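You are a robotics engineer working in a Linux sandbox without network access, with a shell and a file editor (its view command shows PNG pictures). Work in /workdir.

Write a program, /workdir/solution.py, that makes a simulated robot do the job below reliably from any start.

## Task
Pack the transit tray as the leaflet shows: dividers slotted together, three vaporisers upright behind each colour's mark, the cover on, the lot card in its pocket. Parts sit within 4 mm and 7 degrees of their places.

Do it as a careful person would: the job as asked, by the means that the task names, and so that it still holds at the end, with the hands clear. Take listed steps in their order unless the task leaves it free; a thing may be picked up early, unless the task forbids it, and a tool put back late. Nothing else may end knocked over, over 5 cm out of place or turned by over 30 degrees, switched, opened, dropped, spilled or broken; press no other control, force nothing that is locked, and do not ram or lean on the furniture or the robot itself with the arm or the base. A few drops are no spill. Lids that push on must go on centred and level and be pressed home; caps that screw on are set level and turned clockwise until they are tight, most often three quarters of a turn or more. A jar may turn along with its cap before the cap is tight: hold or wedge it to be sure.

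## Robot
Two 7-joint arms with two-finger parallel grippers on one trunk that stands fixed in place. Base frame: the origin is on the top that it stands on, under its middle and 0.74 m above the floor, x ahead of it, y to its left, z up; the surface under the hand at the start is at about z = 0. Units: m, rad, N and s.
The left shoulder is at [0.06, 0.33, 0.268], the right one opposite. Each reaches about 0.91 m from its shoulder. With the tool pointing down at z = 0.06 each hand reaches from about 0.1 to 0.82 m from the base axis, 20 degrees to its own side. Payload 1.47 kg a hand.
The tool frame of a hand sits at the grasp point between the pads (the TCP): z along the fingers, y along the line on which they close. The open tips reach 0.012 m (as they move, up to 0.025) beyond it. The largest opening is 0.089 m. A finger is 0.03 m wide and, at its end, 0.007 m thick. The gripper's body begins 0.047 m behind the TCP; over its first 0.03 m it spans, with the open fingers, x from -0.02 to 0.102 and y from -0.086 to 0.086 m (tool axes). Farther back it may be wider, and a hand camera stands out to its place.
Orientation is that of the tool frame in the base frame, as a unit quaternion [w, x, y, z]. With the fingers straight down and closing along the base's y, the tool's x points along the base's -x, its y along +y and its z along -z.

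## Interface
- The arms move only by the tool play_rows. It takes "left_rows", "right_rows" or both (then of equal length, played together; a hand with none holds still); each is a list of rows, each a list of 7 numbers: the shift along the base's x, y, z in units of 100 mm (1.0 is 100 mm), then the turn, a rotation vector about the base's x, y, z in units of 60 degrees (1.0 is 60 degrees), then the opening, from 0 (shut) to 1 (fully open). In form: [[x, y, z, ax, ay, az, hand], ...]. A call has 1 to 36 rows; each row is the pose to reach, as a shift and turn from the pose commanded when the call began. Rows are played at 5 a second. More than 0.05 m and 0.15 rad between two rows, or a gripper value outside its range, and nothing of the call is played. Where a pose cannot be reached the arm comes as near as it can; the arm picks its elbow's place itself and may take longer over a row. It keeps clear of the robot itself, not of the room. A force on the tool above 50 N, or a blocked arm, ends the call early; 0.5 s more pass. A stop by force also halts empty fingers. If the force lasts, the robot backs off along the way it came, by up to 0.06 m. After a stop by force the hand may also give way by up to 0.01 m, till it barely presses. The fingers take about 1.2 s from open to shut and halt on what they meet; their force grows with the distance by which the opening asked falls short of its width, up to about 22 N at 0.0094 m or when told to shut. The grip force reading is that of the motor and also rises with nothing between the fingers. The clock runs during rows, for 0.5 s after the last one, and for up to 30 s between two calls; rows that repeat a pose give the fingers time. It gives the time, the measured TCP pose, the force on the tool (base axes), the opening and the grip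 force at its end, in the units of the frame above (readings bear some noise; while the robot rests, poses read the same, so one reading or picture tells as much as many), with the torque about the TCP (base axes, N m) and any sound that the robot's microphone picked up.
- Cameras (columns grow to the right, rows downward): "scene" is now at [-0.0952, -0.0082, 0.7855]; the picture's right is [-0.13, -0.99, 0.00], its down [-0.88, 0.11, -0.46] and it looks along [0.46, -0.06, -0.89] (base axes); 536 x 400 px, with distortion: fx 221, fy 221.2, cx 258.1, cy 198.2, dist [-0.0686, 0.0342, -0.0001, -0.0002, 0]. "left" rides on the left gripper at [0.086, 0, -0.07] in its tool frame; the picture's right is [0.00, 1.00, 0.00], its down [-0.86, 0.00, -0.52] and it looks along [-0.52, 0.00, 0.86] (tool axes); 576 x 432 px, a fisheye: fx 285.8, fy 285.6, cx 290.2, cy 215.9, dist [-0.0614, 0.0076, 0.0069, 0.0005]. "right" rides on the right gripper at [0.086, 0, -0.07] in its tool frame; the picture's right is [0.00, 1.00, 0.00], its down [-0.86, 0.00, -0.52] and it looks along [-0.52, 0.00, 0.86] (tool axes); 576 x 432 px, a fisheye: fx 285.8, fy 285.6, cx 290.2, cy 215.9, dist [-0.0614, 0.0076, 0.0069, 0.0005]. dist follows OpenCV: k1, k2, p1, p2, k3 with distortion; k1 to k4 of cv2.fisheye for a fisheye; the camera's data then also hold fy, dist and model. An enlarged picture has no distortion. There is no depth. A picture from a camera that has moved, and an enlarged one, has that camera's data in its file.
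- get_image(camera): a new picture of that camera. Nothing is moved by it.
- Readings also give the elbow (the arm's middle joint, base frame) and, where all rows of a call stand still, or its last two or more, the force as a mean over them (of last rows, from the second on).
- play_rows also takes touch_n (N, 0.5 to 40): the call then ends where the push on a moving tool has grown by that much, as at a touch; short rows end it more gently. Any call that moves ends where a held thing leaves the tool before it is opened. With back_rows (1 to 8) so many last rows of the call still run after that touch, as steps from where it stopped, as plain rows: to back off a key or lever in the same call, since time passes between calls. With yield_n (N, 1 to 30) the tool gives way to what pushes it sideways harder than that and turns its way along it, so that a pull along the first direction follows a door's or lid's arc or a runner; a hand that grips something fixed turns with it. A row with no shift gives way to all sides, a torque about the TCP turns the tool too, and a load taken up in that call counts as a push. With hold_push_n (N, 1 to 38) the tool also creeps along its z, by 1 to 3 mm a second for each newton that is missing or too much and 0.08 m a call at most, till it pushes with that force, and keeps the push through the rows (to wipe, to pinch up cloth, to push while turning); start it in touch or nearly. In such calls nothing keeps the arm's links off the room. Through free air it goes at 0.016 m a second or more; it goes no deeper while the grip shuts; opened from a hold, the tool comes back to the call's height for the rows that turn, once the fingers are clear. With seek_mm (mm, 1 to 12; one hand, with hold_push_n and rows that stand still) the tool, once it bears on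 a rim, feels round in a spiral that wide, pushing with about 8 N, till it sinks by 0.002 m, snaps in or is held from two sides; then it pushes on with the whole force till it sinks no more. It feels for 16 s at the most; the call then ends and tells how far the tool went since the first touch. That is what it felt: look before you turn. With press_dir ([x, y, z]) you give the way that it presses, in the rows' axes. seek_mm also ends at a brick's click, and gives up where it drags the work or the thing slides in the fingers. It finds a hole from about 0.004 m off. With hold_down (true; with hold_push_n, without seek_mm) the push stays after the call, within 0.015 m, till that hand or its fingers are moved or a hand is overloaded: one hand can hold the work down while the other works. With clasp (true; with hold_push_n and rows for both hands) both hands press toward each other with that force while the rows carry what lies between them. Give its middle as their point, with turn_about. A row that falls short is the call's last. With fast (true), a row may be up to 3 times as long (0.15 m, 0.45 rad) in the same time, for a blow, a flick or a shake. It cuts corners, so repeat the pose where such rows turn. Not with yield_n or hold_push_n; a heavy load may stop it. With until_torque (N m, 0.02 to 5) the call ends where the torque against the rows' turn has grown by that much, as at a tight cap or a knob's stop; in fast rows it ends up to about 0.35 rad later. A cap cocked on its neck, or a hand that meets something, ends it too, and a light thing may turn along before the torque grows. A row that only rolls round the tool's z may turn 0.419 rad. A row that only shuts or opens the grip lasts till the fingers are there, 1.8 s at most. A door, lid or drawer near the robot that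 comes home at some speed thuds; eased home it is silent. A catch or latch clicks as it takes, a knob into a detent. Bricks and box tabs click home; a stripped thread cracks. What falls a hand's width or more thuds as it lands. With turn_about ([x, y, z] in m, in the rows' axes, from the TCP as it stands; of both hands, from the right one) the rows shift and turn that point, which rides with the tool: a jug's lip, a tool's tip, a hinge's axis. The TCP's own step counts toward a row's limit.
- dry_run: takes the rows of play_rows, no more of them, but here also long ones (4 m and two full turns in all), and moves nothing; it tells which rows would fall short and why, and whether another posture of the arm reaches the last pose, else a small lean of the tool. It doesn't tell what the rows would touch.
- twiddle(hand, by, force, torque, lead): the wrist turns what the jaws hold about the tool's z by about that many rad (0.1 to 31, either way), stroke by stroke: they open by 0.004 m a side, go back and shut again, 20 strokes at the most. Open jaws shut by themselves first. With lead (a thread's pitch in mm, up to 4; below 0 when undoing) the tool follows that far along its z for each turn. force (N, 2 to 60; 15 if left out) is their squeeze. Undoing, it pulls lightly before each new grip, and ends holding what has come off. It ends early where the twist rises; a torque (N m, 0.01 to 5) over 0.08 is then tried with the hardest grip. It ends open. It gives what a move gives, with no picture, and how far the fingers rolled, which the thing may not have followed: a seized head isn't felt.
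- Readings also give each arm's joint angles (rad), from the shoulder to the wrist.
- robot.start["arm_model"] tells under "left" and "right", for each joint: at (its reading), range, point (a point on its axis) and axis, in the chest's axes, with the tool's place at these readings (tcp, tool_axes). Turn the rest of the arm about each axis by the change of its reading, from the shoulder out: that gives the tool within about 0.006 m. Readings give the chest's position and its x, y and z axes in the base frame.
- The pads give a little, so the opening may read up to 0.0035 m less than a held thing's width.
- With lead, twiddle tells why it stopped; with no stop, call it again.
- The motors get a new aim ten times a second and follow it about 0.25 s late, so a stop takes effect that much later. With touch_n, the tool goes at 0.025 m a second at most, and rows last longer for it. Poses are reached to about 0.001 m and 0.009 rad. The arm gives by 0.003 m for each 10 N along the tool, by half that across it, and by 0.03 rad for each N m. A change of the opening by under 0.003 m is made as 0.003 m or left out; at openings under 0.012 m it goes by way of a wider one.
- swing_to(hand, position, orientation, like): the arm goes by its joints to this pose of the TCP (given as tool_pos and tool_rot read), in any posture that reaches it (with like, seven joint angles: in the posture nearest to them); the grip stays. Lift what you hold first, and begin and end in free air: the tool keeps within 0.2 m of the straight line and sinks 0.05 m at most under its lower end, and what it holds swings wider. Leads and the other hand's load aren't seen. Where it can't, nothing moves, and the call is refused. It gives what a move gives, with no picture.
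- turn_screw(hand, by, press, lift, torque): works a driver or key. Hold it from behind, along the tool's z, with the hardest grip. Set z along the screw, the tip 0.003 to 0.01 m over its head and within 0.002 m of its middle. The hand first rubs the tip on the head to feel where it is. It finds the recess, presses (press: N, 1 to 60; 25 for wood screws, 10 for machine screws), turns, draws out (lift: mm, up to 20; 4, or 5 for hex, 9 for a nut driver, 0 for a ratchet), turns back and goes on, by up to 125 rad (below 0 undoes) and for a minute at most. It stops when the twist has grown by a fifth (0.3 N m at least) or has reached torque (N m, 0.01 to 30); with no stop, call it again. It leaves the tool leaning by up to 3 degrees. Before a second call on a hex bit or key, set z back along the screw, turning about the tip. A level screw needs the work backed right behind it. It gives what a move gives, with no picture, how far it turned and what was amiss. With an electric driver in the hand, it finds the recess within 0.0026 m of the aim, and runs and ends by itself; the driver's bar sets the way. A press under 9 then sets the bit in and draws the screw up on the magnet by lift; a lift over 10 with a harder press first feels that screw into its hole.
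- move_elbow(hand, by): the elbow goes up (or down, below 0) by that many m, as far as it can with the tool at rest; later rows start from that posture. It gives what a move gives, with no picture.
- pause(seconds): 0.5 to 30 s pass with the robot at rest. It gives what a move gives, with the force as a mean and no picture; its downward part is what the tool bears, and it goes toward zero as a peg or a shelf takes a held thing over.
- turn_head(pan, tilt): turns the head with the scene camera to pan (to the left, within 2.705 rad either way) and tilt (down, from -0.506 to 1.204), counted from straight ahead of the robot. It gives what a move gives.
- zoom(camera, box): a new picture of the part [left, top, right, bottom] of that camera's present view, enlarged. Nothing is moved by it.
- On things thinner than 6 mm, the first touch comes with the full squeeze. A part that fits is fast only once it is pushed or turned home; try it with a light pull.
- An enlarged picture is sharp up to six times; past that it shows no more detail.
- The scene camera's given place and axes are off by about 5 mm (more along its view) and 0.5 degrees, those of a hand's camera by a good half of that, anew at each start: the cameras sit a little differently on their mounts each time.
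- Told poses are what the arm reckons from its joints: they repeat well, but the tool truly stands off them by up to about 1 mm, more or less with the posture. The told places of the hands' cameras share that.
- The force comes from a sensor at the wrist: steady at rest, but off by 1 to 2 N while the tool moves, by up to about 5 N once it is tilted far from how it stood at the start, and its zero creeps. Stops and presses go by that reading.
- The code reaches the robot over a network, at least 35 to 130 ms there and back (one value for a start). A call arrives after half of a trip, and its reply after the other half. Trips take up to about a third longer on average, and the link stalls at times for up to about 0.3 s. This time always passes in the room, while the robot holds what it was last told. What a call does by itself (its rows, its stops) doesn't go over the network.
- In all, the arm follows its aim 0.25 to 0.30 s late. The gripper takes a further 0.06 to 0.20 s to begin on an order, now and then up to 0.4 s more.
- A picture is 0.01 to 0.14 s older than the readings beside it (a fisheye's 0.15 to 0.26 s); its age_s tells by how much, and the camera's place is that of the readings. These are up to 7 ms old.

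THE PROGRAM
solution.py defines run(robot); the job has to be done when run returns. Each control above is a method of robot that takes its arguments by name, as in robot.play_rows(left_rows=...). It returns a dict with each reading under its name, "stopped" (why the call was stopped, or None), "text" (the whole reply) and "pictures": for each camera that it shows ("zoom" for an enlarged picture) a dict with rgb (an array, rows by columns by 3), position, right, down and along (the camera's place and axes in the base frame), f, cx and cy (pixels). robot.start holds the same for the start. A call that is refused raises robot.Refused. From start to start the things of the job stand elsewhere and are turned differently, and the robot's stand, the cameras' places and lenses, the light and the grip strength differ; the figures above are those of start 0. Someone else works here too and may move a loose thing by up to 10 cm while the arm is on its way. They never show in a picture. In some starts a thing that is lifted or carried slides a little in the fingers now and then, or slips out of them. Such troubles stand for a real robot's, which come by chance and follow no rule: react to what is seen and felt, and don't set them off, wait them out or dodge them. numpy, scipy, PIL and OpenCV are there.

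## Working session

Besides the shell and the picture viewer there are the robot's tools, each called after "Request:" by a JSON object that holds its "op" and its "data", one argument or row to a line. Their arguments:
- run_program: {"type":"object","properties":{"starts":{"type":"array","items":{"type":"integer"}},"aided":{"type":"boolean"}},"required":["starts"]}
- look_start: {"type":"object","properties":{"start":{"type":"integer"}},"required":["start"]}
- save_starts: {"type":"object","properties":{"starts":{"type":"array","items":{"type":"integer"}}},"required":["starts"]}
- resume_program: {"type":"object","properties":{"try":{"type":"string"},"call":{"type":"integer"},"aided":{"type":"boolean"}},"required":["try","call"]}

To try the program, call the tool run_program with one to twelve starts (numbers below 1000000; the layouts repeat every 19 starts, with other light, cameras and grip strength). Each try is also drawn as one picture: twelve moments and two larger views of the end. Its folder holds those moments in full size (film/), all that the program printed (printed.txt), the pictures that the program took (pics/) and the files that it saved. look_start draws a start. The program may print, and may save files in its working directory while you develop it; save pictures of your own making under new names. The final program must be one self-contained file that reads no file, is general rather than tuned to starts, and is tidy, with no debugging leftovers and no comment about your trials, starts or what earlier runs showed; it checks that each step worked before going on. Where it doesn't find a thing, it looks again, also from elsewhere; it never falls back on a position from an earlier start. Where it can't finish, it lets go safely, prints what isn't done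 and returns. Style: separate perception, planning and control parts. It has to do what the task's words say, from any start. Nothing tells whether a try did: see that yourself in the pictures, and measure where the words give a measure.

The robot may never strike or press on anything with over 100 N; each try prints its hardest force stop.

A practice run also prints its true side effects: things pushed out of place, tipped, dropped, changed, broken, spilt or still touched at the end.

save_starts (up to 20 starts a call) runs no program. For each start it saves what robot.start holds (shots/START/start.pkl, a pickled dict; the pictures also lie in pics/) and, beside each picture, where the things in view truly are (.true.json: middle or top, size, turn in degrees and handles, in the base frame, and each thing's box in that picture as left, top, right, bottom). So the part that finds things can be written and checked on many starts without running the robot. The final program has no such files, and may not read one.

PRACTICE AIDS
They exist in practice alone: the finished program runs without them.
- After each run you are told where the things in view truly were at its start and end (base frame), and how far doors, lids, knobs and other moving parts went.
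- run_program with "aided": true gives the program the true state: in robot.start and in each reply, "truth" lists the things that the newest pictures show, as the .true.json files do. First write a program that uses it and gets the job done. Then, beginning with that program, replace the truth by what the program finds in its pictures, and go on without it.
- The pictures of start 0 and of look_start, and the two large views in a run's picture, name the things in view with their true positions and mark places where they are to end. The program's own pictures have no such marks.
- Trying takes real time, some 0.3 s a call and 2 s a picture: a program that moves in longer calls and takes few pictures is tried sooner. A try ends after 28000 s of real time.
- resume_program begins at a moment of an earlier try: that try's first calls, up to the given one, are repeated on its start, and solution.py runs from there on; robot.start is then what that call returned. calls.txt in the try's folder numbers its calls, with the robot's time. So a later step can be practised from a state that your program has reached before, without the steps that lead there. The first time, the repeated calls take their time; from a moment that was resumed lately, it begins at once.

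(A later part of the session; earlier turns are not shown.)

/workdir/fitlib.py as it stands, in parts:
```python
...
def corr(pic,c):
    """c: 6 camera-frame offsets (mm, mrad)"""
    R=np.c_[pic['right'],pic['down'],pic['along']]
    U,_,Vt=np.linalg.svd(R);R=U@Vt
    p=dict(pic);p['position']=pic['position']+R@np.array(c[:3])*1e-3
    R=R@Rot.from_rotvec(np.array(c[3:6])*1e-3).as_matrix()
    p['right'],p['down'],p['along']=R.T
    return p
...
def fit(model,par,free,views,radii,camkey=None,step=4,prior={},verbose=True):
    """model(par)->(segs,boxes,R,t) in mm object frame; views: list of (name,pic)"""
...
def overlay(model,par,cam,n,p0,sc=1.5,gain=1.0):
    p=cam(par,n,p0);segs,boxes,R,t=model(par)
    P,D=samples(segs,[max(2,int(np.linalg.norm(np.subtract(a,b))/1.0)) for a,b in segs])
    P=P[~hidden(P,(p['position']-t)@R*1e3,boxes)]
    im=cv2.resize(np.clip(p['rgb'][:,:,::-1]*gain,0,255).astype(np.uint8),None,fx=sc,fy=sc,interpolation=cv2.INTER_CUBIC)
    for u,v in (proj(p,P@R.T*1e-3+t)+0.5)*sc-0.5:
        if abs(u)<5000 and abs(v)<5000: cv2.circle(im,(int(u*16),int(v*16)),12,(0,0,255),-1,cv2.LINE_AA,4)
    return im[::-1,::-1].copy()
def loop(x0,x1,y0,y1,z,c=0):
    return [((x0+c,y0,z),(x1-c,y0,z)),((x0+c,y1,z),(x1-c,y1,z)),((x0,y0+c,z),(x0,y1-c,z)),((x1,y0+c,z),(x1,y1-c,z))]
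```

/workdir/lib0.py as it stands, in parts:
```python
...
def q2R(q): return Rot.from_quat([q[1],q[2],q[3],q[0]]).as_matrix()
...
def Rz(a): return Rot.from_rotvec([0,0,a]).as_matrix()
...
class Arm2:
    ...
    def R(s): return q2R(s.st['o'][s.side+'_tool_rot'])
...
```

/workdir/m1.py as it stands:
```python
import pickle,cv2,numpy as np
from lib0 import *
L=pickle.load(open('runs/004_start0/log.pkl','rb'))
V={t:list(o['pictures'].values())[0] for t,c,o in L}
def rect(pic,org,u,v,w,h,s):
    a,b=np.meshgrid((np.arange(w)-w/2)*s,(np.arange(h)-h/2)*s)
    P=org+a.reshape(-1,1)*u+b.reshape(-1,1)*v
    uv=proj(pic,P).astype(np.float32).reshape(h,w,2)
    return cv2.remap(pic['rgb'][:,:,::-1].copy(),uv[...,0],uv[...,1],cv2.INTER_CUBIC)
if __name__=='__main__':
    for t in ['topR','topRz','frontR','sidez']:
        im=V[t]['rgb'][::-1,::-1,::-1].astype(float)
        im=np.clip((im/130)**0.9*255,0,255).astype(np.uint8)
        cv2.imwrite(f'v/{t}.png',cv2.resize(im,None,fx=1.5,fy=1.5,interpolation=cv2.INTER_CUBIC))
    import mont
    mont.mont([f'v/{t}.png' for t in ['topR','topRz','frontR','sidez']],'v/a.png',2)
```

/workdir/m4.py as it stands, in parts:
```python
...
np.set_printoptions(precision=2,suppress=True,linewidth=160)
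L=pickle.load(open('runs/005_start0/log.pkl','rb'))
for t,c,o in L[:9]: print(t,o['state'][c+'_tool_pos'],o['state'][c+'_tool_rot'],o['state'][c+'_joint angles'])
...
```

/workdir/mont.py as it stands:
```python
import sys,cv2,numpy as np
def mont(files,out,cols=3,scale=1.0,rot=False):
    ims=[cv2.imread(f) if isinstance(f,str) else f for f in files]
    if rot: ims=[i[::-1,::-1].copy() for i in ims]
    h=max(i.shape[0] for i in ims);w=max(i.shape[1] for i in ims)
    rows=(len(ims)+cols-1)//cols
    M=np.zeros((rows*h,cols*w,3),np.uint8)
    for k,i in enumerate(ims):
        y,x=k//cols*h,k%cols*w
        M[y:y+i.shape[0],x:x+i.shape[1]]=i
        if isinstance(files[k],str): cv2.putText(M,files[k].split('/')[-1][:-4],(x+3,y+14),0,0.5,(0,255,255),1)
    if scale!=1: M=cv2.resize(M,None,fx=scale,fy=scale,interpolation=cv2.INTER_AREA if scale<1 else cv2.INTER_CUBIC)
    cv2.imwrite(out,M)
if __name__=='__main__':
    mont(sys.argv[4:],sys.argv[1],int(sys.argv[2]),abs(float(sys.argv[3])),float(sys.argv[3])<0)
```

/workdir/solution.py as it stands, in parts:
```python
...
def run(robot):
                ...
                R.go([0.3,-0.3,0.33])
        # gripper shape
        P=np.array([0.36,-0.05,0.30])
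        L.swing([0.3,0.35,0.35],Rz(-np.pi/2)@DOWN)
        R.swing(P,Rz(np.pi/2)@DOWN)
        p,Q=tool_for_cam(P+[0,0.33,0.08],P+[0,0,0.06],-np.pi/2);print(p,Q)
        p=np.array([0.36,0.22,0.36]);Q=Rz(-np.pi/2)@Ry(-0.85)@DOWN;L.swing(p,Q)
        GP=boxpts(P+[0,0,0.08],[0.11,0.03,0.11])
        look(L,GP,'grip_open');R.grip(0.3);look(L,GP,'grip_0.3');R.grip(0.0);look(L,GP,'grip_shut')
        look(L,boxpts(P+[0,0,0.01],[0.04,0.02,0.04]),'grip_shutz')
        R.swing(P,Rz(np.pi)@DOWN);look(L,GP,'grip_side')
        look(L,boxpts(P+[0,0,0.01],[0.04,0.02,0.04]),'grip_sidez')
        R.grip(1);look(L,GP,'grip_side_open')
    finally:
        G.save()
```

View /workdir/v/left.png

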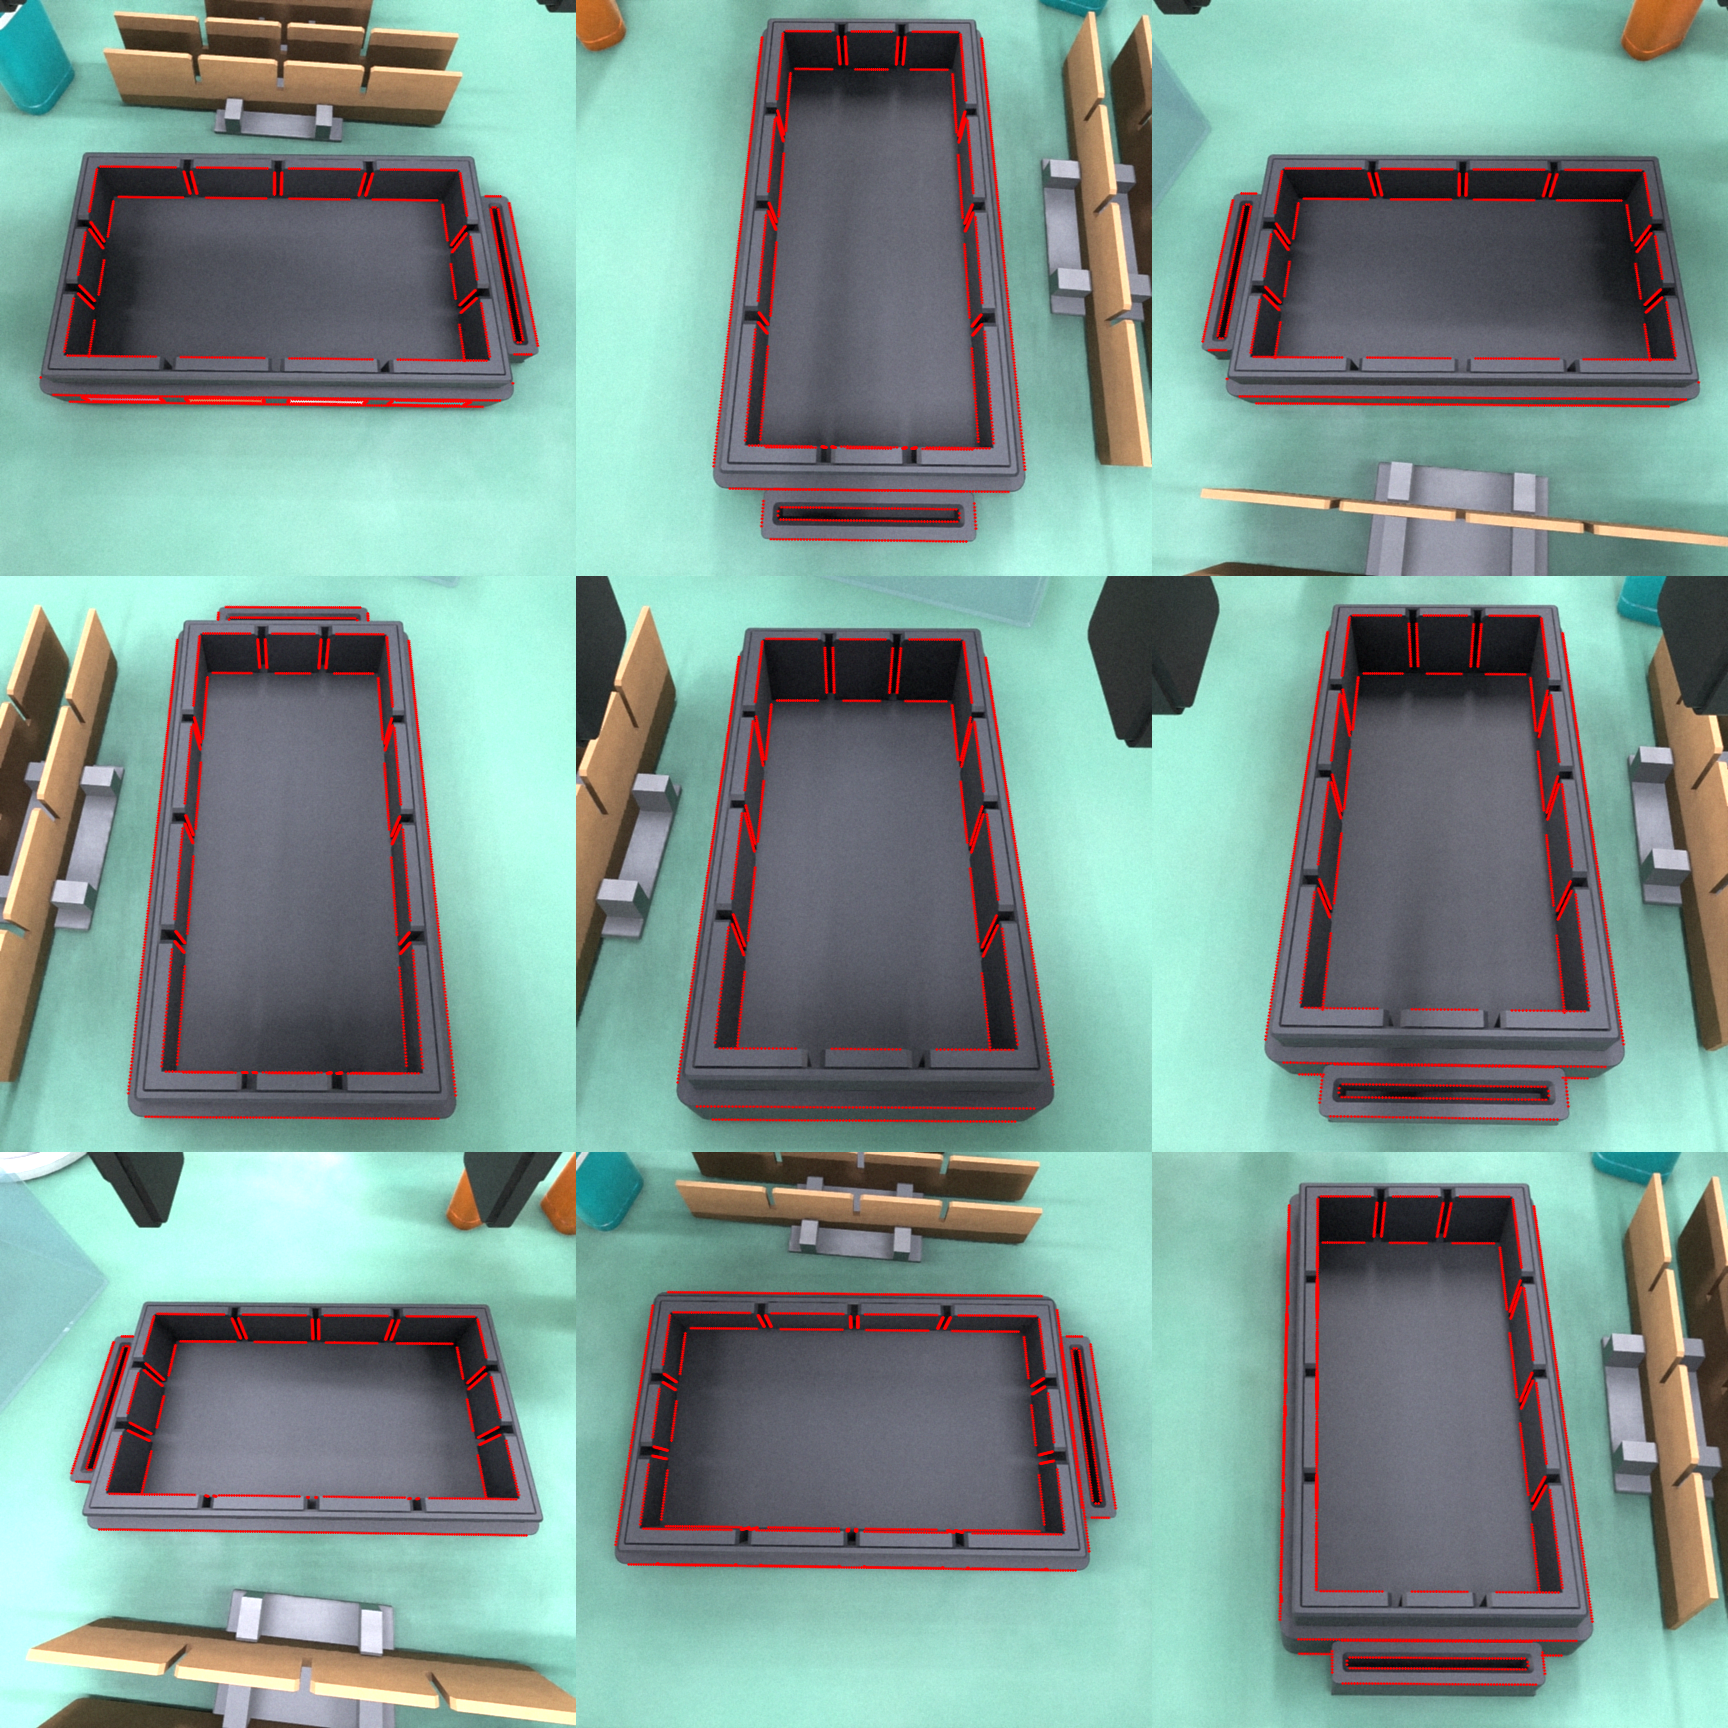

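```bash
cd /workdir; cat > m5.py <<'EOF'
from fitlib import *
from m1 import V,rect
import mont
np.set_printoptions(precision=2,suppress=True,linewidth=160)
L=pickle.load(open('runs/005_start0/log.pkl','rb'))
CR=[-1.23,0.56,-1.72,1.99,-1.18,3.57];CL=[0.79,0.04,0.92,-0.21,4.78,-2.87]
def grid(im,s,x0,y0,step=10):
    h,w=im.shape[:2];im=im.copy();ov=im.copy()
    for k in range(-40,40):
        x=int(round(w/2+(k*step-x0)/s));y=int(round(h/2+(k*step-y0)/s))
        cv2.line(ov,(x,0),(x,h),(0,0,255),1);cv2.line(ov,(0,y),(w,y),(0,0,255),1)
        cv2.putText(im,str(k*step),(x+2,h-4),0,0.35,(255,0,0),1);cv2.putText(im,str(k*step),(2,y-2),0,0.35,(255,0,0),1)
    return cv2.addWeighted(im,0.75,ov,0.25,0)
if __name__=='__main__':
    ims=[]
    for t,c,o in L:
        if t in('grip_shut','grip_0.3','grip_open'):
            p=corr(o['pictures']['zoom'],CL);P=np.array(o['state']['right_tool_pos']);R=q2R(o['state']['right_tool_rot'])
            ims.append(grid(rect(p,P+R@[-0.012,0,-0.03],R[:,1],R[:,2],600,600,0.00025),0.25,0,-30))
        if t=='grip_shutz':
            p=corr(o['pictures']['zoom'],CL);P=np.array(o['state']['right_tool_pos']);R=q2R(o['state']['right_tool_rot'])
            ims.append(grid(rect(p,P+R@[-0.012,0,-0.01],R[:,1],R[:,2],600,600,0.000125),0.125,0,-10,5))
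        if t=='grip_side':
            p=corr(o['pictures']['zoom'],CL);P=np.array(o['state']['right_tool_pos']);R=q2R(o['state']['right_tool_rot'])
            ims.append(grid(rect(p,P+R@[0.02,0,-0.08],R[:,0],R[:,2],600,600,0.0004),0.4,20,-80,20))
        if t=='grip_sidez':
            p=corr(o['pictures']['zoom'],CL);P=np.array(o['state']['right_tool_pos']);R=q2R(o['state']['right_tool_rot'])
            ims.append(grid(rect(p,P+R@[0,0,-0.01],R[:,0],R[:,2],600,600,0.000125),0.125,0,-10,5))
    mont.mont(ims,'v/a.png',3)
EOF
python3 m5.py
cat > m6.py <<'EOF'
from m5 import *
def rr(a,b,r,z,n=4):
    S=loop(-a,a,-b,b,z,min(r,b-0.01))
    if r>=b-0.02: S=S[:2]
    for sx in(-1,1):
        for sy in(-1,1):
            t=np.linspace(0,np.pi/2,n+1);P=[(sx*(a-r+r*np.cos(u)),sy*(b-r+r*np.sin(u)),z) for u in t]
            S+=list(zip(P[:-1],P[1:]))
    return S
def cover(p):
    S=loop(-p['a'],p['a'],-p['b'],p['b'],p['h'],5)+loop(-p['a'],p['a'],-p['b'],p['b'],0,5)
    S+=rr(p['ha'],p['hb'],p['hr'],p['h'])+rr(p['ha'],p['hb'],p['hr'],p['hz'])
    B=[((-p['ha']+2,-p['hb'],p['h']-2),(p['ha']-2,p['hb'],p['hz']-0.1)),((-p['a'],-p['b'],-5),(p['a'],p['b'],p['h']))]
    return S,B,Rz(np.radians(p['yaw'])),np.array([p['x'],p['y'],0])*1e-3
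views=[(t+str(k),corr(o['pictures']['zoom'],CR)) for k,(t,c,o) in enumerate(L) if t.startswith('cover')]
def ray(p,u,v):
    d=np.c_[p['right'],p['down'],p['along']]@[(u-p['cx'])/p['f'],(v-p['cy'])/p['f'],1];return p['position'],d/np.linalg.norm(d)
def tri(obs):
    A=np.zeros((3,3));b=np.zeros(3)
    for p,u,v in obs:
        o,d=ray(p,u,v);M=np.eye(3)-np.outer(d,d);A+=M;b+=M@o
    return np.linalg.solve(A,b)*1e3
def m(k,x,y): return (views[k][1],575-(x/0.85-576*k),575-y/0.85)
if __name__=='__main__':
    c1=tri([m(0,131,131),m(1,625,265),m(2,1122,263)]);c2=tri([m(0,262,104),m(1,686,129),m(2,1178,165)]);c3=tri([m(0,183,486),m(1,961,377),m(2,1433,349)])
    print(c1,c2,c3)
    c=(c2+c3)/2
    par=dict(x=c[0],y=c[1],yaw=np.degrees(np.arctan2(*(c1-c3)[1::-1])),a=np.linalg.norm(c1-c3)/2,b=np.linalg.norm(c1-c2)/2,h=c[2],ha=25,hb=6,hr=5,hz=c[2]+20)
    print(par)
    par,cam=fit(cover,par,list(par),views,[3,2,1.5,1,0.7],step=2)
    print({k:float(round(v,2)) for k,v in par.items()})
    mont.mont([overlay(cover,par,cam,n,p,sc=1.5) for n,p in views],'v/b.png',2)
EOF
python3 m6.py
```

```text
[ 387.11 -264.37   97.73] [ 356.53 -367.49   91.19] [ 207.86 -205.69   96.36]
{'x': np.float64(282.19482652110526), 'y': np.float64(-286.58809652669333), 'yaw': np.float64(-18.12690048723698), 'a': np.float64(94.3109121244329), 'b': np.float64(53.87706489174754), 'h': np.float64(93.771657176577), 'ha': 25, 'hb': 6, 'hr': 5, 'hz': np.float64(113.771657176577)}Traceback (most recent call last):
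  File "/workdir/m6.py", line 30, in <module>
    par,cam=fit(cover,par,list(par),views,[3,2,1.5,1,0.7],step=2)
            ~~~^^^^^^^^^^^^^^^^^^^^^^^^^^^^^^^^^^^^^^^^^^^^^^^^^^
  File "/workdir/fitlib.py", line 66, in fit
    so=least_squares(res,[par.get(k,0) for k in free],loss='cauchy',f_scale=max(0.08,r/4),max_nfev=12)
    return func(*args, **kwargs)
    result = trf(vector_fun.fun, vector_fun.jac, x0, f0, J0, lb, ub, ftol, xtol,
                 gtol, max_nfev, x_scale, loss_function, tr_solver,
                 tr_options.copy(), verbose, callback=callback_wrapped)
    return trf_no_bounds(
        fun, jac, x0, f0, J0, ftol, xtol, gtol, max_nfev, x_scale,
        loss_function, tr_solver, tr_options, verbose, callback=callback)
    f_new = fun(x_new)
    self._update_fun()
    ~~~~~~~~~~~~~~~~^^
    self.f = self.fun_wrapped(xp_copy(self.x))
             ~~~~~~~~~~~~~~~~^^^^^^^^^^^^^^^^^
    return np.atleast_1d(self.fun(x))
                         ~~~~~~~~^^^
    return self.f(x, *self.args, **self.kwargs)
           ~~~~~~^^^^^^^^^^^^^^^^^^^^^^^^^^^^^^
  File "/workdir/fitlib.py", line 64, in res
    out=[((proj(cam(q,n,p0),W[i])-uv)*nr).sum(1)/ppm for (n,p0),(i,uv,nr,ppm) in zip(views,obs) if len(i)]
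                            ~^^^
IndexError: index 660 is out of bounds for axis 0 with size 660
```

View /workdir/v/a.png

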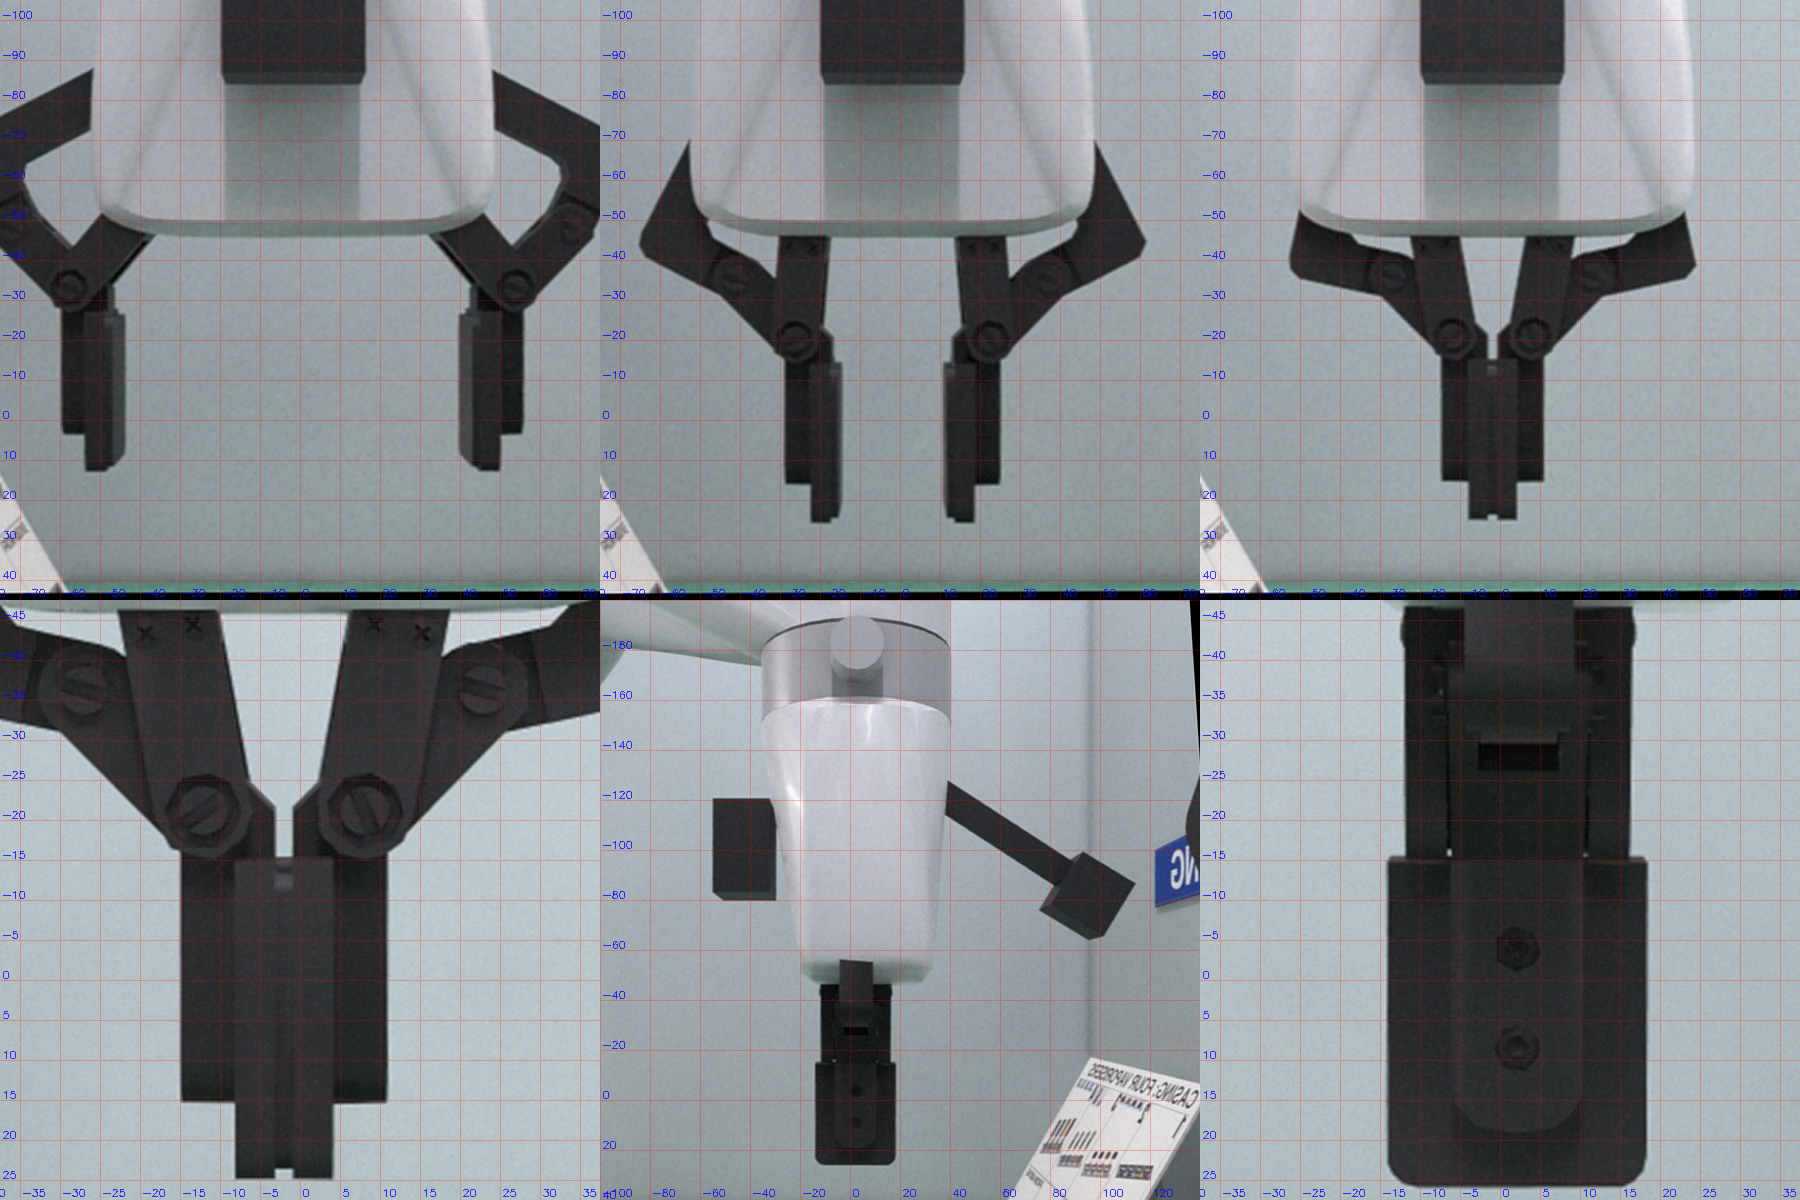

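View /workdir/v/b.png

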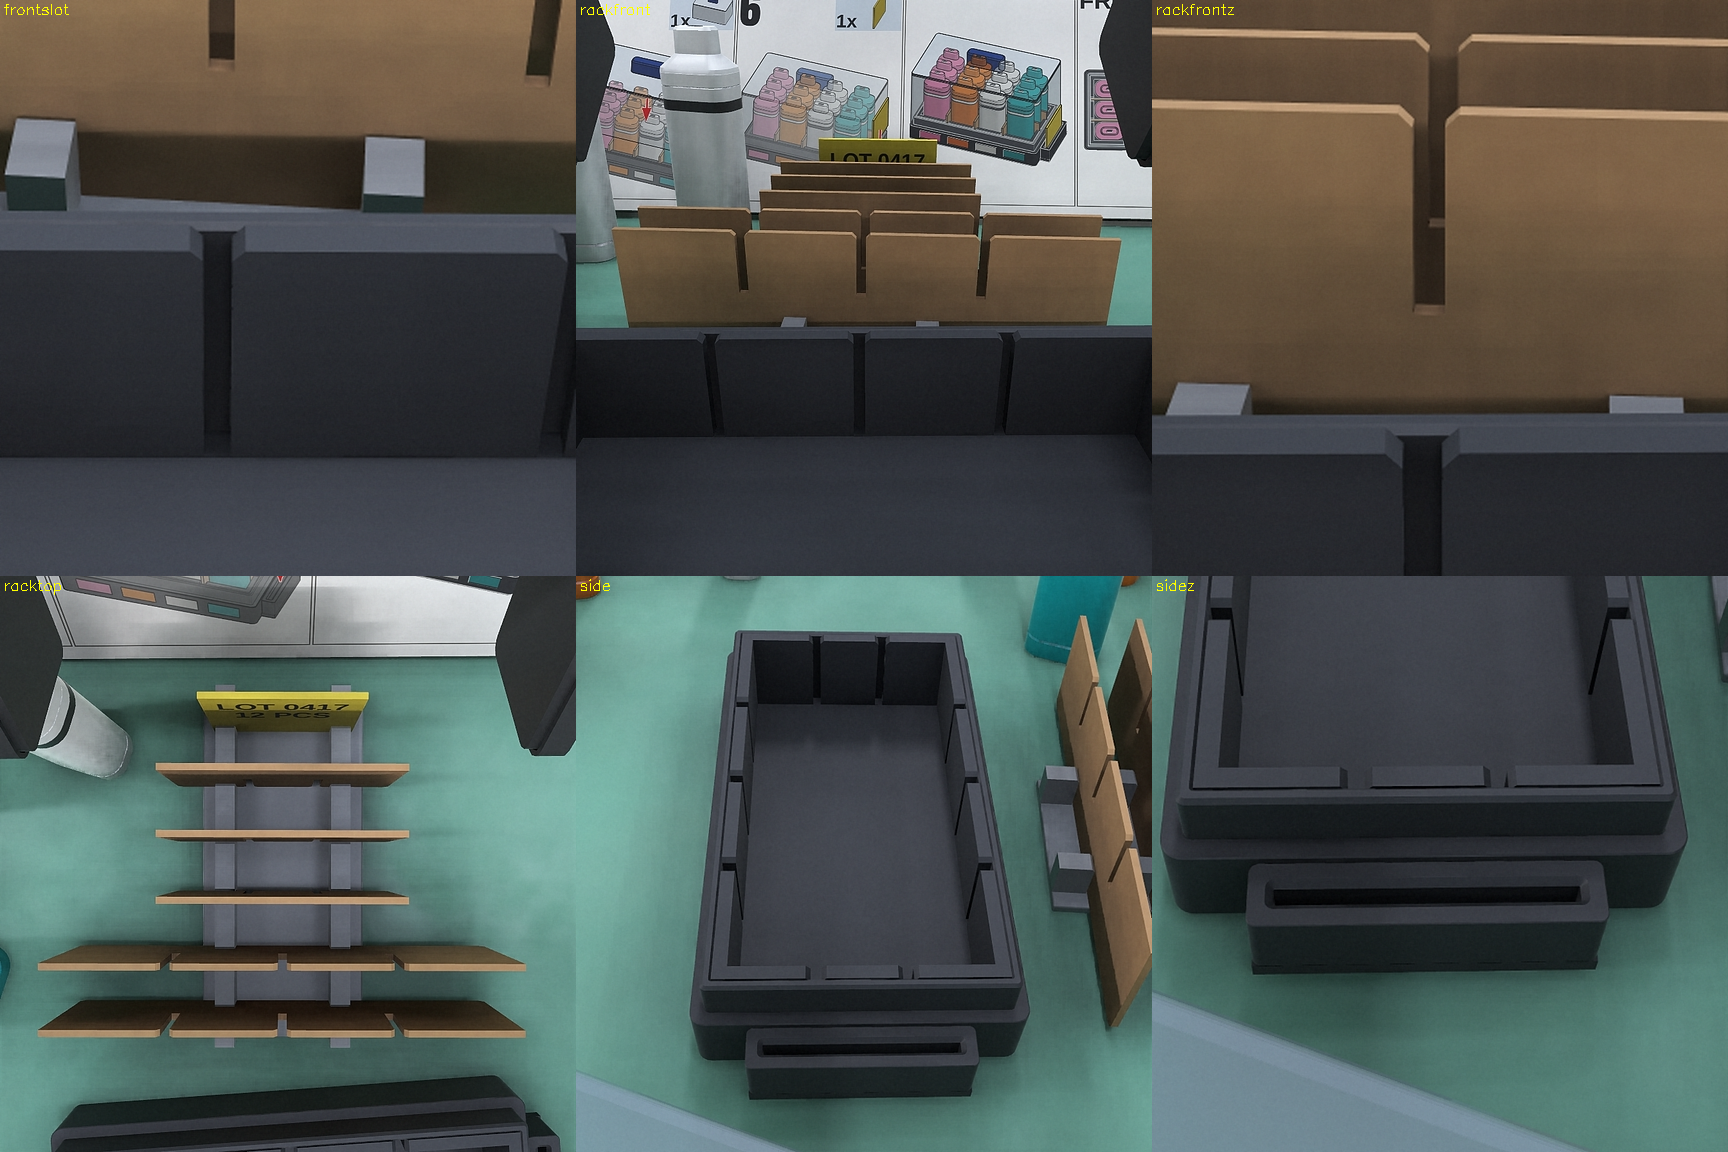

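```bash
cd /workdir; sed -i 's/    if r>=b-0.02: S=S\[:2\]/    S=S[:2]/' m6.py; python3 m6.py
cat > m7.py <<'EOF'
from m6 import *
def sil(a,b,r,z0,z1,eye):
    S=[]
    ang=np.linspace(0,2*np.pi,720,endpoint=False)
    P=np.c_[np.sign(np.cos(ang))*(a-r)+r*np.cos(ang),np.sign(np.sin(ang))*(b-r)+r*np.sin(ang)]
    d=P-eye[:2];c=-eye[:2];t=np.arctan2(c[0]*d[:,1]-c[1]*d[:,0],d@c)
    return [((*P[i],z0),(*P[i],z1)) for i in(t.argmin(),t.argmax())]
views=[(n,corr(V[n],CL)) for n in('vap','vapz','vaptop')]
def vap(p):
    R=Rz(np.radians(p['yaw']));t=np.array([p['x'],p['y'],0])*1e-3
    S=rr(p['sa'],p['sb'],p['sb']-0.01,p['H'])+rr(p['ta'],p['tb'],p['tb']-0.5,p['H'])+rr(p['ma'],p['mb'],p['mr'],p['mz'])+rr(p['a'],p['b'],p['r'],p['z1'])+rr(p['a'],p['b'],p['r'],p['b0'])+rr(p['a'],p['b'],p['r'],p['b1'])+rr(p['fa'],p['fb'],p['fr'],0)
    S+=sil(p['a'],p['b'],p['r'],10,70,(views[0][1]['position']-t)@R*1e3)
    B=[((-p['a']+3,-p['b']+1,-5),(p['a']-3,p['b']-1,p['z1'])),((-p['a']+1,-p['b']+3,-5),(p['a']-1,p['b']-3,p['z1'])),((-p['ma']+2,-p['mb']+0.5,0),(p['ma']-2,p['mb']-.5,p['H']-1))]
    return S,B,R,t
par=dict(x=354,y=175,yaw=-67,H=109,sa=4,sb=1.5,ta=10,tb=4,ma=11,mb=5,mr=4.5,mz=98,a=19,b=12,r=8,z1=92,b0=74,b1=80,fa=18.5,fb=11.5,fr=8)
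ims=[]
for n,p in views: ims.append(overlay(vap,par,lambda a,b,c:c,n,p,sc=1.2))
par,cam=fit(vap,par,['x','y','yaw'],views,[1.5,1],step=1)
par,cam=fit(vap,par,list(par),views,[2,1.5,1,0.7,.5],step=1)
print({k:float(round(v,2)) for k,v in par.items()})
for n,p in views: ims.append(overlay(vap,par,cam,n,p,sc=1.2))
mont.mont(ims,'v/a.png',3)
EOF
python3 m7.py
```

```text
[ 387.11 -264.37   97.73] [ 356.53 -367.49   91.19] [ 207.86 -205.69   96.36]
{'x': np.float64(282.19482652110526), 'y': np.float64(-286.58809652669333), 'yaw': np.float64(-18.12690048723698), 'a': np.float64(94.3109121244329), 'b': np.float64(53.87706489174754), 'h': np.float64(93.771657176577), 'ha': 25, 'hb': 6, 'hr': 5, 'hz': np.float64(113.771657176577)}
r 3 n 1484 med 0.332
r 2 n 1450 med 0.283
r 1.5 n 1481 med 0.262
r 1 n 1486 med 0.263
r 0.7 n 1486 med 0.269
{'x': 283.52, 'y': -285.24, 'yaw': -17.91, 'a': 93.87, 'b': 53.24, 'h': 95.68, 'ha': 26.29, 'hb': 8.04, 'hr': 5.51, 'hz': 119.05}
r 1.5 n 589 med 0.459
r 1 n 528 med 0.395
r 2 n 680 med 0.155
r 1.5 n 759 med 0.157
r 1 n 729 med 0.105
r 0.7 n 672 med 0.075
r 0.5 n 674 med 0.068
{'x': 356.04, 'y': 175.51, 'yaw': -67.08, 'H': 106.64, 'sa': 4.14, 'sb': 1.43, 'ta': 10.14, 'tb': 4.0, 'ma': 11.72, 'mb': 5.57, 'mr': 5.06, 'mz': 97.46, 'a': 19.76, 'b': 12.62, 'r': 11.03, 'z1': 90.1, 'b0': 72.89, 'b1': 78.17, 'fa': -121.74, 'fb': 11.73, 'fr': -137.83}
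```

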